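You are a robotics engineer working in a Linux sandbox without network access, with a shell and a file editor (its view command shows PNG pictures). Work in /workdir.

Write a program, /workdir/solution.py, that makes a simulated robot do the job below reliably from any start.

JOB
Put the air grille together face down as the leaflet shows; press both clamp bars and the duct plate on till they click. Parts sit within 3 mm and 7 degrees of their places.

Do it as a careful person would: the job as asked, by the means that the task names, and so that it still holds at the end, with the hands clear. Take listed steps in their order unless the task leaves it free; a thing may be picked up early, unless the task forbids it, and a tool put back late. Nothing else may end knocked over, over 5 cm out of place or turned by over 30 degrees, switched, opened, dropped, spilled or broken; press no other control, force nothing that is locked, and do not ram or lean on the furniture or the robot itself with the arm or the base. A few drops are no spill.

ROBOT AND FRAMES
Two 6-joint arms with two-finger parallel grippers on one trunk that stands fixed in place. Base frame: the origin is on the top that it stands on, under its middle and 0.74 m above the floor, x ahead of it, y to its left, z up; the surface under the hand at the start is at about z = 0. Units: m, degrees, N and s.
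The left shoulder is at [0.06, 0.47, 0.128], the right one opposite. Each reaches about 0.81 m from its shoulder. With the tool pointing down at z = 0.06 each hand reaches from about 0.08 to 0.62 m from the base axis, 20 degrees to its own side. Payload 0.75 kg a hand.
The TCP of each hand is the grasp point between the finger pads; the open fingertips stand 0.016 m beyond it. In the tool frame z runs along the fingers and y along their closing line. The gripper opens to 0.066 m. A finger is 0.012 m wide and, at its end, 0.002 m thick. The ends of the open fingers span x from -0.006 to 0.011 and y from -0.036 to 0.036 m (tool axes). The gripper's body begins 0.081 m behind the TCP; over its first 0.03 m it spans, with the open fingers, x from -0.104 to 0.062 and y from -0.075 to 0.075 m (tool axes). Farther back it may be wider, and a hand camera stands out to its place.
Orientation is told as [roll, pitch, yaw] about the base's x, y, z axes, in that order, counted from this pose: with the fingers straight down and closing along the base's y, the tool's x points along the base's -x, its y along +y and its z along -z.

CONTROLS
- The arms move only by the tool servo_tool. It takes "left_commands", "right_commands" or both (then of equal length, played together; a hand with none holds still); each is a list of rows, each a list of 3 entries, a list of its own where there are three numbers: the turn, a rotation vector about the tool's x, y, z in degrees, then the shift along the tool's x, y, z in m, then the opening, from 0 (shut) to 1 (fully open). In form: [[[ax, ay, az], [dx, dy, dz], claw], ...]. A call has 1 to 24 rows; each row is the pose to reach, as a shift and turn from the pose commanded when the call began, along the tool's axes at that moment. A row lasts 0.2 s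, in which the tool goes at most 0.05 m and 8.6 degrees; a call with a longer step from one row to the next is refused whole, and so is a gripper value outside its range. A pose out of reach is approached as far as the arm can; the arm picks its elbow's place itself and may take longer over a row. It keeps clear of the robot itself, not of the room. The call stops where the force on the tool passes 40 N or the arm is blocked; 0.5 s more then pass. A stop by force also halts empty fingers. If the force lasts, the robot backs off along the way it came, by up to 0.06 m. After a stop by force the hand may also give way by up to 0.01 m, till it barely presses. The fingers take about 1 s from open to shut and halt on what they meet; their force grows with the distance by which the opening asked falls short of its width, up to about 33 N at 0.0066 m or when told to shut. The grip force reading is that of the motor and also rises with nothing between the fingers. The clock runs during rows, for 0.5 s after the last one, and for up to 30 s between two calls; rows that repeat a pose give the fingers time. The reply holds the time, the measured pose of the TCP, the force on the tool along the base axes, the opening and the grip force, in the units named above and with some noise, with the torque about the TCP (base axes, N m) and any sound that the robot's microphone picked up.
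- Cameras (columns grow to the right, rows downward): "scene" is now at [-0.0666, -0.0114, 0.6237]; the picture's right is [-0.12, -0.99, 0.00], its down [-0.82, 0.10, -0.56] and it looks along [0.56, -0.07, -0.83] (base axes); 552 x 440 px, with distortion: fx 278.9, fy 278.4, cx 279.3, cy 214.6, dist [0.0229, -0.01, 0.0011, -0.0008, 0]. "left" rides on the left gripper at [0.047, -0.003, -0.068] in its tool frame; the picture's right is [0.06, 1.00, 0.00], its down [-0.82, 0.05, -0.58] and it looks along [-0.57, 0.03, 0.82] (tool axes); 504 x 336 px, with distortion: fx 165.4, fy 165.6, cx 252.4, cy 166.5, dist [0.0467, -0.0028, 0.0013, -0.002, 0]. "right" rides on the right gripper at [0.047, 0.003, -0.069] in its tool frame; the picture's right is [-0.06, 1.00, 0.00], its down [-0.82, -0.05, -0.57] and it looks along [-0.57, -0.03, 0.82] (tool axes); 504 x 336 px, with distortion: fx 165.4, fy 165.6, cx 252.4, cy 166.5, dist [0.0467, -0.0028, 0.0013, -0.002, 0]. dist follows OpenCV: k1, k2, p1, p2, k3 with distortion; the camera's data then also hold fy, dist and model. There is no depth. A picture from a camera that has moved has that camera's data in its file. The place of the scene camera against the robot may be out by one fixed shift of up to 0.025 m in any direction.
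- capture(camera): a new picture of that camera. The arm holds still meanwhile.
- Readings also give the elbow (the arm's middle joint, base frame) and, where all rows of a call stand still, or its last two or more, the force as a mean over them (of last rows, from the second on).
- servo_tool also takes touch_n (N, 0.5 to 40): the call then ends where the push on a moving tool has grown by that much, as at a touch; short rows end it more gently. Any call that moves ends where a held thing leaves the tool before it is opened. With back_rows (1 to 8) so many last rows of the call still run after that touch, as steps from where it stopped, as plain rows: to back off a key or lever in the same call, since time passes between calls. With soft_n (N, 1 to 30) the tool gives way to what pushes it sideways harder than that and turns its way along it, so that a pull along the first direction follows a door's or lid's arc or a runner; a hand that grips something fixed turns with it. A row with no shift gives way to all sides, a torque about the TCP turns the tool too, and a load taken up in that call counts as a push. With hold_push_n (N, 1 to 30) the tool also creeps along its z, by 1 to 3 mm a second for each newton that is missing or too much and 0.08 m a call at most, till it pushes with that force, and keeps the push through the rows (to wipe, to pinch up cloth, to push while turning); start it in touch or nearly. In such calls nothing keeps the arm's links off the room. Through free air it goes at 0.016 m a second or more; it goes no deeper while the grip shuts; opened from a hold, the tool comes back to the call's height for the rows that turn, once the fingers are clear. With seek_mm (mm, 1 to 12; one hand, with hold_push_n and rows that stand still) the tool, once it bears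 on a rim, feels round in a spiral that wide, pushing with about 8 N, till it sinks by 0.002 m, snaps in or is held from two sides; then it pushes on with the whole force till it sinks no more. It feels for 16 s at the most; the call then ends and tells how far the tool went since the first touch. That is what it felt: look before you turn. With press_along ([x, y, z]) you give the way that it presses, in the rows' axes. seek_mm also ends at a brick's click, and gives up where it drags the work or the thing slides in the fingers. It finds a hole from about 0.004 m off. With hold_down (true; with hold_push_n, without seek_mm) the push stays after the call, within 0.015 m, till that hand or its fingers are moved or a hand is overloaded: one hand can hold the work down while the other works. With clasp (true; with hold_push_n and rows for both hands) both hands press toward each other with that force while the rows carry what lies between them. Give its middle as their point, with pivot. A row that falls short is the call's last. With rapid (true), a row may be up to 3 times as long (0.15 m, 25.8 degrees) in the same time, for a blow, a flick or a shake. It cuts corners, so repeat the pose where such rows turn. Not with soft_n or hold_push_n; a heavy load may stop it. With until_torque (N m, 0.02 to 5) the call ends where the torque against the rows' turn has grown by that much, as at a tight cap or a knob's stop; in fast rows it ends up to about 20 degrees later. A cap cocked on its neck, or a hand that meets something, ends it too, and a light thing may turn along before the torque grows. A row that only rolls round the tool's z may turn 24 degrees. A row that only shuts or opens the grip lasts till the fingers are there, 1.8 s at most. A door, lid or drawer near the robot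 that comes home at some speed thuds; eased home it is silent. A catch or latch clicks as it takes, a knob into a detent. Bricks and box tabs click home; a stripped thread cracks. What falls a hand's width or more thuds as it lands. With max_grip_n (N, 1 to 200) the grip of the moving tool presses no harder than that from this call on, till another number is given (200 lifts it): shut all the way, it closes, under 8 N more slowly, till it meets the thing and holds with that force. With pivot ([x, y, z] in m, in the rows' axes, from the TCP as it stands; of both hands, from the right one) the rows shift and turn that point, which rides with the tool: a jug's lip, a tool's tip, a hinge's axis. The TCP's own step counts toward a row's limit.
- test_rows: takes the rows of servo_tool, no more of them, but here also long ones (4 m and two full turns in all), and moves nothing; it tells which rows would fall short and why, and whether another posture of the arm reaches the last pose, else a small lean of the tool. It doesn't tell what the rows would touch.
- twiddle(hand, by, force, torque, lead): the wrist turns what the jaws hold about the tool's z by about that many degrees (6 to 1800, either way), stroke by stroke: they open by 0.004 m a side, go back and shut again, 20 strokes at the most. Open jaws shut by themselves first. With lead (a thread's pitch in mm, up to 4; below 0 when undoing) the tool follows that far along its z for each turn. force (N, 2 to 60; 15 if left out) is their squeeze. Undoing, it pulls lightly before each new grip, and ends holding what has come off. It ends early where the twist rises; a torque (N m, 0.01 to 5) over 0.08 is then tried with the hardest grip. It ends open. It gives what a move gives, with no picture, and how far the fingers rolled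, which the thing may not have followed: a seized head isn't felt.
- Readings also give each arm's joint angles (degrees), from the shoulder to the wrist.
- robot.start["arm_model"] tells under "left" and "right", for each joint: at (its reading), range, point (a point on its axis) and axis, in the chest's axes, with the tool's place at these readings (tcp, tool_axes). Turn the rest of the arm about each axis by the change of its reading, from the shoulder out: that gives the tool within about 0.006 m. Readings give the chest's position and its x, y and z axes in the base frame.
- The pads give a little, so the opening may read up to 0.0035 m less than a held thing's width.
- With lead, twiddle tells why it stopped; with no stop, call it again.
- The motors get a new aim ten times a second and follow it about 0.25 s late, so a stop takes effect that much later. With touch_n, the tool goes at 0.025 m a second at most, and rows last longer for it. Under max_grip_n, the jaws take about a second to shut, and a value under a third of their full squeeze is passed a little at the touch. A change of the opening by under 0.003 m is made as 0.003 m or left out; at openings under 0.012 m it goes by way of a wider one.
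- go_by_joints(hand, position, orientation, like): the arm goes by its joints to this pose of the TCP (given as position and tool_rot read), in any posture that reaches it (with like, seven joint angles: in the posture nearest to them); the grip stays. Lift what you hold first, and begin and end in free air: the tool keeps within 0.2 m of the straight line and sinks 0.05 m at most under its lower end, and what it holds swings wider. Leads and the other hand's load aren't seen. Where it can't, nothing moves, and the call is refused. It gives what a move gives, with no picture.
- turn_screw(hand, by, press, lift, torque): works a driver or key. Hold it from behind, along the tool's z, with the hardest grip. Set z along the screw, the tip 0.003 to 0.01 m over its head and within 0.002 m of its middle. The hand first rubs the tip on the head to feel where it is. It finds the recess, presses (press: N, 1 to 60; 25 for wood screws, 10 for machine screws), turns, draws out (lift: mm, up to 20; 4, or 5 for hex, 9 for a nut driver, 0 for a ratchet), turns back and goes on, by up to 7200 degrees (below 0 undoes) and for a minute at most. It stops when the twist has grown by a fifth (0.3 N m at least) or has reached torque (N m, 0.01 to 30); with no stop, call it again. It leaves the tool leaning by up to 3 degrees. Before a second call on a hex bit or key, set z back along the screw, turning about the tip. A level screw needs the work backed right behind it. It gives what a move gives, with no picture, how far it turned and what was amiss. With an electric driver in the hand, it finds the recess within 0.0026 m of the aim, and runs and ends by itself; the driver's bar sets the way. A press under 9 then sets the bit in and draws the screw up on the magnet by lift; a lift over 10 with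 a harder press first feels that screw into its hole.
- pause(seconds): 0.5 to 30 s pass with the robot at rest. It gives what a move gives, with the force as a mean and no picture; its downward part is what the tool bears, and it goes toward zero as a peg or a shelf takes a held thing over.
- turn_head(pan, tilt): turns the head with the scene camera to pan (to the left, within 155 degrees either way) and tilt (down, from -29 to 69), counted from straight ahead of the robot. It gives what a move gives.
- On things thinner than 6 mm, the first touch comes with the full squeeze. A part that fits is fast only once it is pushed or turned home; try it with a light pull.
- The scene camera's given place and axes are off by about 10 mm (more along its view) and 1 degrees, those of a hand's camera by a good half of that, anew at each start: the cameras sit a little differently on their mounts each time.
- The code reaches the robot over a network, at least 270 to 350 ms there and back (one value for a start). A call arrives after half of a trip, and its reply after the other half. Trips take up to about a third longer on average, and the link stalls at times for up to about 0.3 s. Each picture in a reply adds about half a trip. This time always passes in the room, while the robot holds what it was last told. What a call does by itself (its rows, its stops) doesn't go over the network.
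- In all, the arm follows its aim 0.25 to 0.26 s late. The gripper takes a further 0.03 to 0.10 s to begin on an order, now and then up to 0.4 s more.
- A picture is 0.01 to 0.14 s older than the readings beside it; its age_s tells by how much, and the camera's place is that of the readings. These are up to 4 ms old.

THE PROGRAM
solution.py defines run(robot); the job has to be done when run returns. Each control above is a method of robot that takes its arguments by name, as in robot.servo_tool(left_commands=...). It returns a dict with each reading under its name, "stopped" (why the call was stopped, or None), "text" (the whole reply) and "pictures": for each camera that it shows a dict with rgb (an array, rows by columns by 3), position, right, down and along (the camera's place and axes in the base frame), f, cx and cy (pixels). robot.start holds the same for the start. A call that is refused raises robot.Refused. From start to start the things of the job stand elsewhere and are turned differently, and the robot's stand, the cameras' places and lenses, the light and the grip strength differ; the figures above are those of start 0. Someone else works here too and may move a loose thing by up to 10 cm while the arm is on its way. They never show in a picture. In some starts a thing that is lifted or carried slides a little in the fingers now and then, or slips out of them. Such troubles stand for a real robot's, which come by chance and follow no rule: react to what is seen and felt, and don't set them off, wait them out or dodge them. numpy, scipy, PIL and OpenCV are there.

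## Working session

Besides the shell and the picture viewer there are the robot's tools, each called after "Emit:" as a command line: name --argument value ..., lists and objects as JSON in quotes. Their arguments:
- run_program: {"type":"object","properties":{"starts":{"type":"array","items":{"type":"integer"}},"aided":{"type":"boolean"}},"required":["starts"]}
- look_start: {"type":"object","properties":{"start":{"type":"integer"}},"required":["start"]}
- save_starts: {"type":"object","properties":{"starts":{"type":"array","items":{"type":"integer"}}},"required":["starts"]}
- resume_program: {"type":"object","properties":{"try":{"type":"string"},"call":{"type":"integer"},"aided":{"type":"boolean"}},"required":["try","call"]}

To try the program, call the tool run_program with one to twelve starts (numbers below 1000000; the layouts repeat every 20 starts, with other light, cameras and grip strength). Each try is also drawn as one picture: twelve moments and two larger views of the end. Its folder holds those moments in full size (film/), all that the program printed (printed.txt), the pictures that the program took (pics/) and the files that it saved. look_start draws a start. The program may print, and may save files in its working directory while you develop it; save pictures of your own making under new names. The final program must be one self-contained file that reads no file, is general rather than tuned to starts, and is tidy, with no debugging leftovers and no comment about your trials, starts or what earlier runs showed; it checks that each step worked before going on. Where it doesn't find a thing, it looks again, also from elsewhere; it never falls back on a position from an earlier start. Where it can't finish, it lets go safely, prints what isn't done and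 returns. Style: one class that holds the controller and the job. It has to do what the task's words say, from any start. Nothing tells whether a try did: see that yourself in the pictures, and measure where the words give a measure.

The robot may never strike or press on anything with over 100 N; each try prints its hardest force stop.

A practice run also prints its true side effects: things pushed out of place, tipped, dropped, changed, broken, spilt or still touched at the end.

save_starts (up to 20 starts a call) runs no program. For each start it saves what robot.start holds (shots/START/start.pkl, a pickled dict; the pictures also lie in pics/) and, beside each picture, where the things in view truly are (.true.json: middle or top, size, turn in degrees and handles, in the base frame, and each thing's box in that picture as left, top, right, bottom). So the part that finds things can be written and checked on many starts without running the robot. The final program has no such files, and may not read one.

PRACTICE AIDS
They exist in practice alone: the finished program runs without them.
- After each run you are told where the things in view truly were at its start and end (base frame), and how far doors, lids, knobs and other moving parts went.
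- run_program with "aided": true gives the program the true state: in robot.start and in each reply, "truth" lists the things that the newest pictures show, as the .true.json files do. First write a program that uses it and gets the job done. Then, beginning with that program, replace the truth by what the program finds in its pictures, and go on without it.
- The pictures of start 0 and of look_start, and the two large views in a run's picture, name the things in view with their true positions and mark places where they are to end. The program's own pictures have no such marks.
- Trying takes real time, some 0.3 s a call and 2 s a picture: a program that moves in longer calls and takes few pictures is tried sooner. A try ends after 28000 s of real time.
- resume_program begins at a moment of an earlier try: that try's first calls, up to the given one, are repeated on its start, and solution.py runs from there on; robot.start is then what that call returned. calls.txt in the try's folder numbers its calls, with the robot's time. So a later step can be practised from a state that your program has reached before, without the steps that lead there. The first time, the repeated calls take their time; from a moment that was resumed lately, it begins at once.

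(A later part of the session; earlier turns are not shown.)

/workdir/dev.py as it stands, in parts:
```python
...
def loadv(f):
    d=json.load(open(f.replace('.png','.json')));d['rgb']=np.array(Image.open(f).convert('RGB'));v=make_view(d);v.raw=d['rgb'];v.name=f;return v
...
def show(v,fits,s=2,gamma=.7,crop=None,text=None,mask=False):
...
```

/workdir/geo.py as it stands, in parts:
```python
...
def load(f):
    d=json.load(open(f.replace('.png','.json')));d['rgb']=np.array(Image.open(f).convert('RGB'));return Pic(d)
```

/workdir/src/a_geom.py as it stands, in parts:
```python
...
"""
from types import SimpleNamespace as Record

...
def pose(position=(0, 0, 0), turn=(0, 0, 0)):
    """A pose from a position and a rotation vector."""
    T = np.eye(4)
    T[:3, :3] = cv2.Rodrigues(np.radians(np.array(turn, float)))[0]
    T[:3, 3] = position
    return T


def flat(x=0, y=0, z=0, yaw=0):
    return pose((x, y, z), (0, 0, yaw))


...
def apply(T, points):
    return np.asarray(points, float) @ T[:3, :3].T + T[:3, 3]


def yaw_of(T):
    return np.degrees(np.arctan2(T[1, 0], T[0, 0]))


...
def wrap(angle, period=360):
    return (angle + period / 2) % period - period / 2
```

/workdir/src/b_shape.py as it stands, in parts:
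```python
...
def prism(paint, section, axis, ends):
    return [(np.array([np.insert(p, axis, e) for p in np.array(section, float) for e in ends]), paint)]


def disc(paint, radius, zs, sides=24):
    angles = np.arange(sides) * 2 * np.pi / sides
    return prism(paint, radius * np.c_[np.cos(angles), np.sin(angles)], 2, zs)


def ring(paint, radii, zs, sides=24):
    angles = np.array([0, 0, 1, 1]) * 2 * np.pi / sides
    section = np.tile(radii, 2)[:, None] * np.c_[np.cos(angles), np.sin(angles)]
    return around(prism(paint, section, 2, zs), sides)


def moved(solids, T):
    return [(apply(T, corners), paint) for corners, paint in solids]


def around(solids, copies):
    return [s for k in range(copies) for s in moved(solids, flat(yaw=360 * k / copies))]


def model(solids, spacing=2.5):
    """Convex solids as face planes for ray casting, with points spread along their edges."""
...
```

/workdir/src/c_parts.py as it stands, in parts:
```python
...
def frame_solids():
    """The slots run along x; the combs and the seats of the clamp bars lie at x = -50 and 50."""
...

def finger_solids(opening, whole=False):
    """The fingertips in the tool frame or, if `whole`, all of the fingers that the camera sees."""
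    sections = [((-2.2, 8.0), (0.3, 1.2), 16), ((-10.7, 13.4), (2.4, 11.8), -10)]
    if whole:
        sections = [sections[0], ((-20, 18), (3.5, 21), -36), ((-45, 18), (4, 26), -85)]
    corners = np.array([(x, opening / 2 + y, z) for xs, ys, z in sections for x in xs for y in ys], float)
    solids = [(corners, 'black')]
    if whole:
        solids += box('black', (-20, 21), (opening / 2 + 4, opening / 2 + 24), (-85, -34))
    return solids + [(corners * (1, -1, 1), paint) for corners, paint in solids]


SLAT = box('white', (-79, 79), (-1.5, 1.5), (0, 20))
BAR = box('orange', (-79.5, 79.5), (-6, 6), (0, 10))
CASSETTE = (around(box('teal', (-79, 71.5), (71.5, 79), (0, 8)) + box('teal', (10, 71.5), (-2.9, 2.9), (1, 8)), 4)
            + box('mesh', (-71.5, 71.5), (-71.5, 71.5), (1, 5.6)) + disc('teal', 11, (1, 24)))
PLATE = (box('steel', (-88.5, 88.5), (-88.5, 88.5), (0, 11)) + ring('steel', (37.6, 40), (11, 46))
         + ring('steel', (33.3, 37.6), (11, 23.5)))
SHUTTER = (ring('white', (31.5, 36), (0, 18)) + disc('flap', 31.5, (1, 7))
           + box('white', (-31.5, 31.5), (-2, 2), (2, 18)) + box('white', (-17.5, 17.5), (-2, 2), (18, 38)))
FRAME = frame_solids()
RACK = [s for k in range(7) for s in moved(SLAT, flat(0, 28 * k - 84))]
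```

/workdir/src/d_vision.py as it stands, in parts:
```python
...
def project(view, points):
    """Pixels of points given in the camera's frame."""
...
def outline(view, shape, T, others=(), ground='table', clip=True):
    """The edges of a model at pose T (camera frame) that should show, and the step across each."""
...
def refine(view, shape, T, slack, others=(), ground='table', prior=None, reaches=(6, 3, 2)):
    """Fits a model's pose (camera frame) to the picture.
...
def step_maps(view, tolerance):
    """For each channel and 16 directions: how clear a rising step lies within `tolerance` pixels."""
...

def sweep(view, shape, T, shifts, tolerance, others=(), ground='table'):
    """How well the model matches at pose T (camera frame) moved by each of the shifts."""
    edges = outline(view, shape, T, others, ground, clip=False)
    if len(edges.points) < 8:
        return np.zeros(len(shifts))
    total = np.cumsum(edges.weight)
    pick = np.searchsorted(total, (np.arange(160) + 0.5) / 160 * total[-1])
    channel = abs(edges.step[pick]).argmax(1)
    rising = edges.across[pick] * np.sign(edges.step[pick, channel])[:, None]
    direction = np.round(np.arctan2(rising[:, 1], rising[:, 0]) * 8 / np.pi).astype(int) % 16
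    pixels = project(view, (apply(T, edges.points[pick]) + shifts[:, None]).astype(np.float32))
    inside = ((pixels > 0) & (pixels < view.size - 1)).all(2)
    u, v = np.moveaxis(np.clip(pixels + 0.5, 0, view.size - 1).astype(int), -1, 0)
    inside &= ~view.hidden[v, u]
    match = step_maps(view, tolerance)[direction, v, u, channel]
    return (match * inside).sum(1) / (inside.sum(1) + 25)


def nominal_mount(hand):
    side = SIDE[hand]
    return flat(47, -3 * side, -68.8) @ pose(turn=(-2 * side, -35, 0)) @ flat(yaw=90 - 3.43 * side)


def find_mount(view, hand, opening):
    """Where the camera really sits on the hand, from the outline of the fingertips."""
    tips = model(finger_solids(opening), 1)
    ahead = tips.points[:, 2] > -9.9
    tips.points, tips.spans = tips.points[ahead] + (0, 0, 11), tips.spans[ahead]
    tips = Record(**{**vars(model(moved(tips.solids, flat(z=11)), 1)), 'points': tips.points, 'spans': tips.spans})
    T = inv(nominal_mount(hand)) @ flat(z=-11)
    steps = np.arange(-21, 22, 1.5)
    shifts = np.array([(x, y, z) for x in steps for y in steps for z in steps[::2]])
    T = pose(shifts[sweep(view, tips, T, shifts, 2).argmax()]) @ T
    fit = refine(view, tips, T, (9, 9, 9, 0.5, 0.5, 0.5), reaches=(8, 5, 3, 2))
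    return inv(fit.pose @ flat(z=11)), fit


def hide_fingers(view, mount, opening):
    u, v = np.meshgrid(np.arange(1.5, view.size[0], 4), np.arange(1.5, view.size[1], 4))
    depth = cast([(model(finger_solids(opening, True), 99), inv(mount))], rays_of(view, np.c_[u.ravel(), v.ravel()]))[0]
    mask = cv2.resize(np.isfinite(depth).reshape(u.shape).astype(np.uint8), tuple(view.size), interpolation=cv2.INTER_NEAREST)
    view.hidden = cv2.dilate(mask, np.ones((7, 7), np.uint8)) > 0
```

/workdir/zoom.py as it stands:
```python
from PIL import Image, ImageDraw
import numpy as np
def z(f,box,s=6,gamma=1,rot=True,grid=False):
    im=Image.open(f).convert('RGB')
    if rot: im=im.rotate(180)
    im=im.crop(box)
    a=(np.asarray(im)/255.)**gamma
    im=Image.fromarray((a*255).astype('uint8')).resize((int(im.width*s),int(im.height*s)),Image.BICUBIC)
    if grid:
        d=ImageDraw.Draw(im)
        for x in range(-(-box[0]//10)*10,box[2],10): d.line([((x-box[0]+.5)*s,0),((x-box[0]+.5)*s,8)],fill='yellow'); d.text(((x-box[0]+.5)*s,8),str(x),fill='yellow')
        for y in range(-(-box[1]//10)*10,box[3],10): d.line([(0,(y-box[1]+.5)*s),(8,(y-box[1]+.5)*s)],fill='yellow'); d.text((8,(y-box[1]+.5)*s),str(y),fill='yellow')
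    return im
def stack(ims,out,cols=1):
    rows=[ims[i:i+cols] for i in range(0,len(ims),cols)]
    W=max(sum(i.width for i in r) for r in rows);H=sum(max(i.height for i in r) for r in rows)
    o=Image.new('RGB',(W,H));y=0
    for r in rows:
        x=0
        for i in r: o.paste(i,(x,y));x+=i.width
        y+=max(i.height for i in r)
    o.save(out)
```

```bash
cd /workdir && python -c "
import pickle,json,numpy as np
st=pickle.load(open('shots/0/start.pkl','rb'))
print([k for k in st])
for s in range(20):
    th=json.load(open(f'shots/{s}/pics/000_scene.true.json'))['things']
    print(s,[(t['name'][7:10],t['centre'][:2],t['yaw']) for t in th if 'leaflet' in t['name'] or 'board' in t['name']])
print([t for t in th if 'leaflet' in t['name'] or 'board' in t['name']])
L=pickle.load(open('runs/008_start1/log.pkl','rb'))
print([e for e in L if e[0]=='go'][0][4])
"
```

```text
['stopped', 'text', 'time', 'left_position', 'left_tool_rot', 'left_wrist_force', 'left_torque', 'left_grip_width', 'left_finger_force', 'left_joint angles', 'left_elbow', 'right_position', 'right_tool_rot', 'right_wrist_force', 'right_torque', 'right_grip_width', 'right_finger_force', 'right_joint angles', 'right_elbow', 'chest position', 'chest axes', 'head pan, tilt', 'pictures', 'arm_model']
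0 [('sla', [0.38, 0.27], -90.0), ('fil', [0.39, -0.225], -90.0), ('lle', [0.676, 0.02], -90.0)]
1 [('fil', [0.39, -0.225], -90.0), ('sla', [0.374, 0.274], -95.0), ('lle', [0.676, 0.02], -90.0)]
2 [('sla', [0.323, 0.28], -86.0), ('fil', [0.347, -0.249], -89.0), ('lle', [0.628, 0.002], -89.0)]
3 [('sla', [0.38, 0.27], -90.0), ('fil', [0.392, -0.221], -90.0), ('lle', [0.679, 0.023], -90.0)]
4 [('fil', [0.34, -0.275], -90.0), ('lle', [0.626, -0.03], -90.0), ('sla', [0.321, 0.24], -89.0)]
5 [('sla', [0.326, 0.22], -89.0), ('fil', [0.34, -0.275], -90.0), ('lle', [0.626, -0.03], -90.0)]
6 [('sla', [0.375, 0.223], -88.0), ('fil', [0.39, -0.275], -90.0), ('lle', [0.676, -0.03], -90.0)]
7 [('fil', [0.399, -0.208], -89.0), ('sla', [0.38, 0.32], -90.0), ('lle', [0.681, 0.042], -89.0)]
8 [('sla', [0.321, 0.255], -97.0), ('fil', [0.34, -0.275], -90.0), ('lle', [0.626, -0.03], -90.0)]
9 [('lle', [0.576, 0.02], -90.0), ('sla', [0.268, 0.271], -85.0), ('fil', [0.29, -0.225], -90.0)]
10 [('sla', [0.33, 0.22], -90.0), ('lle', [0.628, -0.043], -91.0), ('fil', [0.338, -0.284], -91.0)]
11 [('sla', [0.375, 0.269], -90.0), ('fil', [0.392, -0.274], -90.0), ('lle', [0.679, -0.03], -90.0)]
12 [('sla', [0.376, 0.238], -93.0), ('fil', [0.39, -0.275], -90.0), ('lle', [0.676, -0.03], -90.0)]
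13 [('sla', [0.38, 0.27], -90.0), ('fil', [0.386, -0.237], -91.0), ('lle', [0.675, 0.004], -91.0)]
14 [('sla', [0.38, 0.27], -90.0), ('fil', [0.39, -0.225], -90.0), ('lle', [0.676, 0.02], -90.0)]
15 [('sla', [0.375, 0.27], -90.0), ('fil', [0.39, -0.225], -90.0), ('lle', [0.676, 0.02], -90.0)]
16 [('sla', [0.373, 0.29], -85.0), ('fil', [0.39, -0.225], -90.0), ('lle', [0.676, 0.02], -90.0)]
17 [('sla', [0.373, 0.375], -88.0), ('fil', [0.39, -0.147], -90.0)]
18 [('sla', [0.38, 0.22], -90.0), ('fil', [0.392, -0.297], -90.0), ('lle', [0.677, -0.051], -90.0)]
19 [('fil', [0.39, -0.225], -90.0), ('sla', [0.378, 0.303], -89.0), ('lle', [0.676, 0.02], -90.0)]
[{'name': 'grille filter board', 'centre': [0.39, -0.225, 0.005], 'size': [0.21, 0.38, 0.009], 'yaw': -90.0, 'tilt': 0, 'foot_top_z': [0.0, 0.009], 'box': [302, 154, 403, 269]}, {'name': 'grille slat board', 'centre': [0.378, 0.303, 0.009], 'size': [0.22, 0.36, 0.017], 'yaw': -89.0, 'tilt': 0, 'foot_top_z': [0.0, 0.017], 'box': [89, 166, 201, 286]}, {'name': 'air grille leaflet', 'centre': [0.676, 0.02, 0.133], 'size': [0.42, 0.193, 0.265], 'yaw': -90.0, 'tilt': 0, 'foot_top_z': [0.0, 0.265], 'box': [169, 44, 327, 164]}]
{'stopped': None, 'text': "time: 6.8\nleft_position: [0.2199, 0.2703, 0.148]\nleft_tool_rot: [-0.3, 0.1, -89.2]\nleft_wrist_force: [0.3, 0.5, 1.6]\nleft_torque: [0.07, -0.03, 0.07]\nleft_grip_width: 0.0659\nleft_finger_force: 0.0\nleft_joint angles: [51.2, -17.1, 0.0, 123.4, 0.1, 73.9, -38.0]\nleft_elbow: [0.0409, 0.4941, 0.4321]\nright_position: [0.3001, -0.3791, 0.2251]\nright_tool_rot: [-0.1, 1.1, 20.0]\nright_wrist_force: [3.0, 2.5, 2.2]\nright_torque: [0.0, 0.05, -0.03]\nright_grip_width: 0.0659\nright_finger_force: 0.1\nright_joint angles: [20.8, -18.6, 0.0, 109.8, -0.1, 89.9, 0.7]\nright_elbow: [0.0231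, -0.484, 0.431]\nleft joints allow a turn about the tool's z of: [130.0, -210.0]\nchest position: [0.0002, 0.0001, 0.128]\nchest axes: [[1.0, 0.0, 0.0], [0.0, 1.0, 0.0], [0.0, 0.0, 1.0]]\nhead pan, tilt: [-4.2, 57.7]", 'time': 6.8, 'left_position': [0.2199, 0.2703, 0.148], 'left_tool_rot': [-0.3, 0.1, -89.2], 'left_wrist_force': [0.3, 0.5, 1.6], 'left_torque': [0.07, -0.03, 0.07], 'left_grip_width': 0.0659, 'left_finger_force': 0.0, 'left_joint angles': [51.2, -17.1, 0.0, 123.4, 0.1, 73.9, -38.0], 'left_elbow': [0.0409, 0.4941, 0.4321], 'right_position': [0.3001, -0.3791, 0.2251], 'right_tool_rot': [-0.1, 1.1, 20.0], 'right_wrist_force': [3.0, 2.5, 2.2], 'right_torque': [0.0, 0.05, -0.03], 'right_grip_width': 0.0659, 'right_finger_force': 0.1, 'right_joint angles': [20.8, -18.6, 0.0, 109.8, -0.1, 89.9, 0.7], 'right_elbow': [0.0231, -0.484, 0.431], "left joints allow a turn about the tool's z of": [130.0, -210.0], 'chest position': [0.0002, 0.0001, 0.128], 'chest axes': [[1.0, 0.0, 0.0], [0.0, 1.0, 0.0], [0.0, 0.0, 1.0]], 'head pan, tilt': [-4.2, 57.7], 'truth': [{'name': 'grille frame', 'centre': [0.37, 0.02, 0.022], 'size': [0.21, 0.21, 0.044], 'yaw': 2.0, 'tilt': 0, 'foot_top_z': [0.0, 0.044]}, {'name': 'grille slat', 'centre': [0.219, 0.288, 0.019], 'size': [0.158, 0.003, 0.02], 'yaw': -95.0, 'tilt': 0, 'foot_top_z': [0.009, 0.029]}, {'name': 'grille slat', 'centre': [0.247, 0.285, 0.019], 'size': [0.158, 0.003, 0.02], 'yaw': -95.0, 'tilt': 0, 'foot_top_z': [0.009, 0.029]}, {'name': 'grille slat', 'centre': [0.275, 0.283, 0.019], 'size': [0.158, 0.003, 0.02], 'yaw': -95.0, 'tilt': 0, 'foot_top_z': [0.009, 0.029]}, {'name': 'grille slat', 'centre': [0.303, 0.28, 0.019], 'size': [0.158, 0.003, 0.02], 'yaw': -95.0, 'tilt': 0, 'foot_top_z': [0.009, 0.029]}, {'name': 'grille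 slat', 'centre': [0.331, 0.278, 0.019], 'size': [0.158, 0.003, 0.02], 'yaw': -95.0, 'tilt': 0, 'foot_top_z': [0.009, 0.029]}, {'name': 'grille slat', 'centre': [0.359, 0.276, 0.019], 'size': [0.158, 0.003, 0.02], 'yaw': -95.0, 'tilt': 0, 'foot_top_z': [0.009, 0.029]}, {'name': 'grille slat', 'centre': [0.387, 0.273, 0.019], 'size': [0.158, 0.003, 0.02], 'yaw': -95.0, 'tilt': 0, 'foot_top_z': [0.009, 0.029]}, {'name': 'filter cassette', 'centre': [0.25, -0.293, 0.021], 'size': [0.158, 0.158, 0.024], 'yaw': -179.0, 'tilt': 0, 'foot_top_z': [0.009, 0.033]}, {'name': 'draught shutter', 'centre': [0.523, 0.301, 0.028], 'size': [0.072, 0.072, 0.038], 'yaw': 2.0, 'tilt': 0, 'foot_top_z': [0.009, 0.047]}, {'name': 'clamp bar', 'centre': [0.42, 0.27, 0.014], 'size': [0.012, 0.159, 0.01], 'yaw': -5.0, 'tilt': 0, 'foot_top_z': [0.009, 0.019]}, {'name': 'clamp bar', 'centre': [0.468, 0.136, 0.005], 'size': [0.012, 0.159, 0.01], 'yaw': -95.0, 'tilt': 180, 'foot_top_z': [0.0, 0.01]}, {'name': 'duct plate', 'centre': [0.485, -0.225, 0.032], 'size': [0.177, 0.177, 0.046], 'yaw': -90.0, 'tilt': 0, 'foot_top_z': [0.009, 0.055]}, {'name': 'grille slat board', 'centre': [0.374, 0.274, 0.009], 'size': [0.22, 0.36, 0.017], 'yaw': -95.0, 'tilt': 0, 'foot_top_z': [0.0, 0.017]}, {'name': 'grille filter board', 'centre': [0.39, -0.225, 0.005], 'size': [0.21, 0.38, 0.009], 'yaw': -90.0, 'tilt': 0, 'foot_top_z': [0.0, 0.009]}]}
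```

```bash
cd /workdir && python - <<'E'
import re
s=open('src/c_parts.py').read()
a=s.index('def finger_solids');b=s.index('SLAT = ')
s=s[:a]+'''def finger_solids(opening, whole=False):
    """The fingertips in the tool frame or, if `whole`, all of the fingers that the camera sees."""
    tip = ((-2.2, 8.0), (0.3, 1.2), 16)
    pieces = [[tip, ((-10.7, 13.4), (2.4, 11.8), -10)]]
    if whole:
        pieces = [[tip, ((-20, 18), (3.5, 21), -36), ((-45, 18), (4, 26), -85)],
                  [((-20, 17), (4, 22), -33), ((-20, 21), (4, 34), -42), ((-20, 21), (4, 42), -85)]]
    return [(np.array([(x, side * (opening / 2 + y), z) for xs, ys, z in piece for x in xs for y in ys]), 'black')
            for piece in pieces for side in (-1, 1)]


def kind(name, solids, period, floor, grip=None):
    """A sort of thing: it looks the same every `period` degrees and usually rests at height `floor`."""
    shape = model(solids)
    return Record(name=name, shape=shape, period=period, floor=floor, grip=grip,
                  radius=norm(shape.points[:, :2], axis=1).max(), ground='board' if floor else 'table')


SLAT = kind('slat', box('white', (-79, 79), (-1.5, 1.5), (0, 20)), 180, 9)
BAR = kind('clamp bar', box('orange', (-79.5, 79.5), (-6, 6), (0, 10)), 180, 9)
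CASSETTE = kind('filter cassette', disc('teal', 11, (1, 24)) + box('mesh', (-71.5, 71.5), (-71.5, 71.5), (1, 5.6))
                + around(box('teal', (-79, 71.5), (71.5, 79), (0, 8)) + box('teal', (10, 71.5), (-2.9, 2.9), (1, 8)), 4),
                90, 9)
PLATE = kind('duct plate', box('steel', (-88.5, 88.5), (-88.5, 88.5), (0, 11))
             + ring('steel', (37.6, 40), (11, 46)) + ring('steel', (33.3, 37.6), (11, 23.5)), 90, 9)
SHUTTER = kind('draught shutter', ring('white', (31.5, 36), (0, 18)) + disc('flap', 31.5, (1, 7))
               + box('white', (-31.5, 31.5), (-2, 2), (2, 18)) + box('white', (-17.5, 17.5), (-2, 2), (18, 38)), 180, 9)
FRAME = kind('frame', frame_solids(), 180, 0)
RACK = kind('row of slats', [s for k in range(-3, 4) for s in moved(SLAT.shape.solids, flat(0, 28 * k))], 180, 9)
LEAFLET = kind('leaflet', prism('white', [(0, 0), (3, 0), (99, 265), (96, 265)], 1, (-210, 210)), 360, 0)
'''
open('src/c_parts.py','w').write(s)

s=open('src/d_vision.py').read()
a=s.index('def sweep');b=s.index('def nominal_mount')
s=s[:a]+'''def sweep(view, shape, T, shifts, tolerance, others=(), ground='table'):
    """How well the model matches at pose T (camera frame) moved by each of the shifts."""
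    scores = np.zeros(len(shifts))
    edges = outline(view, shape, T, others, ground, clip=False)
    if len(edges.points) < 8:
        return scores
    total = np.cumsum(edges.weight)
    hopeful = np.arange(len(shifts))
    for count in (40, 160):
        pick = np.searchsorted(total, (np.arange(count) + 0.5) / count * total[-1])
        channel = abs(edges.step[pick]).argmax(1)
        rising = edges.across[pick] * np.sign(edges.step[pick, channel])[:, None]
        direction = np.round(np.arctan2(rising[:, 1], rising[:, 0]) * 8 / np.pi).astype(int) % 16
        pixels = project(view, (apply(T, edges.points[pick]) + shifts[hopeful, None]).astype(np.float32))
        inside = ((pixels > 0) & (pixels < view.size - 1)).all(2)
        u, v = np.moveaxis(np.clip(pixels + 0.5, 0, view.size - 1).astype(int), -1, 0)
        inside &= ~view.hidden[v, u]
        match = step_maps(view, tolerance)[direction, v, u, channel]
        scores[:] = 0
        scores[hopeful] = (match * inside).sum(1) / (inside.sum(1) + 0.2 * count)
        hopeful = np.argsort(-scores)[:max(50, len(shifts) // 12)]
    return scores


def search(view, kind, around, reach, turn, slack, others=(), tries=3):
    """Fits of a thing that lies within `reach` and `turn` of the pose `around`, best first.

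    All poses are in the base frame here, those of the `others` that may hide the thing too.
    """
    to_camera = inv(view.camera)
    others = [(shape, to_camera @ T) for shape, T in others]
    distance = norm(apply(to_camera, around[:3, 3]))
    tolerance = 2 if distance > 400 else 3
    step = tolerance * distance / view.focal[0]
    tiles = int(np.ceil(reach / (0.25 * distance)))
    steps = int(np.ceil(reach / tiles / step))
    grid = np.linspace(-1, 1, 2 * steps + 1) * reach / tiles
    shifts = np.array([(x, y, 0) for x in grid for y in grid])
    middles = (2 * np.arange(tiles) + 1) * reach / tiles - reach
    turn = min(turn, kind.period / 2)
    yaws = np.linspace(-turn, turn, 1 + 2 * int(turn / min(np.degrees(2 * step / kind.radius), 15) + 0.7))
    candidates = []
    for x, y, yaw in product(middles, middles, yaws if len(yaws) > 1 else [0]):
        T = flat(x, y) @ around @ flat(yaw=yaw)
        scores = sweep(view, kind.shape, to_camera @ T, shifts @ to_camera[:3, :3].T, tolerance, others, kind.ground)
        candidates += [(scores[i], pose(shifts[i]) @ T) for i in np.argsort(-scores)[:40]]
    starts = []
    for score, T in sorted(candidates, key=lambda c: -c[0]):
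        if len(starts) < tries and score > 0.15 and all(gap(kind, T, S) > 3 * step for S in starts):
            starts.append(T)
    fits = [refine(view, kind.shape, to_camera @ T, slack, others, kind.ground,
                   reaches=(2 * tolerance + 1, 4, 3, 2)) for T in starts]
    for fit in fits:
        fit.world = view.camera @ fit.pose
    return sorted(fits, key=lambda fit: -fit.score)


def gap(kind, A, B):
    """How far apart two poses of a thing lie on the table, at its rim."""
    return norm(A[:2, 3] - B[:2, 3]) + kind.radius * abs(np.radians(wrap(yaw_of(A) - yaw_of(B), kind.period))) / 2


'''+s[b:]
a=s.index('def find_mount');b=s.index('def hide_fingers')
s=s[:a]+'''def find_mount(view, hand, opening):
    """Where the camera really sits on the hand, from the outline of the fingertips."""
    lift = flat(z=11)
    tips = model(moved(finger_solids(opening), lift), 1)
    ahead = tips.points[:, 2] > 1.1
    tips.points, tips.spans = tips.points[ahead], tips.spans[ahead]
    T = inv(lift @ nominal_mount(hand))
    steps = np.arange(-21, 22, 1.5)
    shifts = np.array(list(product(steps, steps, steps[::2])))
    T = pose(shifts[sweep(view, tips, T, shifts, 2).argmax()]) @ T
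    fit = refine(view, tips, T, (9, 9, 9, 0.5, 0.5, 0.5), reaches=(8, 5, 3, 2))
    return inv(fit.pose @ lift), fit.score


'''+s[b:]
open('src/d_vision.py','w').write(s)
s=open('src/a_geom.py').read().replace('from types import','from itertools import product\nfrom types import')
open('src/a_geom.py','w').write(s)
E
cat > t3.py <<'E'
from dev import *
NAMES={'grille frame':FRAME,'clamp bar':BAR,'filter cassette':CASSETTE,'duct plate':PLATE,'draught shutter':SHUTTER,'air grille leaflet':LEAFLET}
def truths(th):
    o={}
    for t in th:
        c=np.array(t['centre'])*1000
        if t['name'] in NAMES:
            k=NAMES[t['name']];o.setdefault(k.name,[]).append(flat(c[0]-(96 if k is LEAFLET else 0),c[1],c[2]-500*t['size'][2],t['yaw']+(90 if k in(BAR,LEAFLET) else 0)))
    S=sorted([t for t in th if t['name']=='grille slat'],key=lambda t:t['centre'][0])
    if len(S)==7: o[RACK.name]=[flat(*np.array(S[3]['centre'][:2])*1000,9,S[3]['yaw'])]
    return o
if __name__=='__main__':
  ims=[]
  for s in map(int,sys.argv[1:]):
    v=loadv(f'shots/{s}/pics/000_scene.png');tr=truths(json.load(open(f'shots/{s}/pics/000_scene.true.json'))['things']);F=[];line=f'{s}:'
    for k in(FRAME,RACK,BAR,CASSETTE,PLATE,SHUTTER,LEAFLET):
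        t=time.time()
        if k is LEAFLET: fs=search(v,k,flat(600,0,0),150,8,(30,30,15,1,3,5))
        else: fs=search(v,k,flat(400,0,k.floor),420,180,(30,30,15,2,2,10),tries=6)
        n=2 if k is BAR else 1;F+=fs[:n]
        g=[min(gap(k,f.world,T) for T in tr.get(k.name,[np.eye(4)])) for f in fs]
        line+=f' | {k.name[-5:]} '+' '.join(f'{f.score:.2f}/{x:.0f}' for f,x in list(zip(fs,g))[:n+1])+f' {time.time()-t:.0f}s'
    print(line);ims.append(show(v,F,s=2,crop=(60,20,500,320)))
  stack(ims[:4],'v/a.png',2)
E
python t3.py 0 1 2 3
```

```text
0: | frame 0.75/5 0.75/5 15s | slats 0.75/8 0.68/28 6s | p bar 0.92/13 0.92/13 0.92/14 3s | sette 0.83/2 0.83/2 3s | plate 0.68/4 0.68/4 4s | utter 0.72/8 0.72/8 2s | aflet 0.22/103 0.20/134 0s
1: | frame 0.74/2 0.74/2 9s | slats 0.71/7 0.70/7 4s | p bar 0.92/2 0.92/2 0.91/3 2s | sette 0.83/6 0.83/6 3s | plate 0.67/6 0.67/5 3s | utter 0.74/9 0.66/17 2s | aflet 0.26/29 0.26/32 0s
2: | frame 0.73/26 0.73/26 9s | slats 0.68/23 0.68/23 4s | p bar 0.82/27 0.82/27 0.82/542 2s | sette 0.85/22 0.85/22 3s | plate 0.68/21 0.68/21 3s | utter 0.76/20 0.75/20 2s | aflet 0.23/26 0.21/66 0s
3: | frame 0.62/10 0.62/10 12s | slats 0.67/8 0.67/8 6s | p bar 0.90/14 0.90/14 0.90/15 3s | sette 0.85/5 0.85/5 4s | plate 0.66/8 0.66/8 4s | utter 0.38/208 0.37/192 3s | aflet 0.21/70 0.20/57 0s
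```

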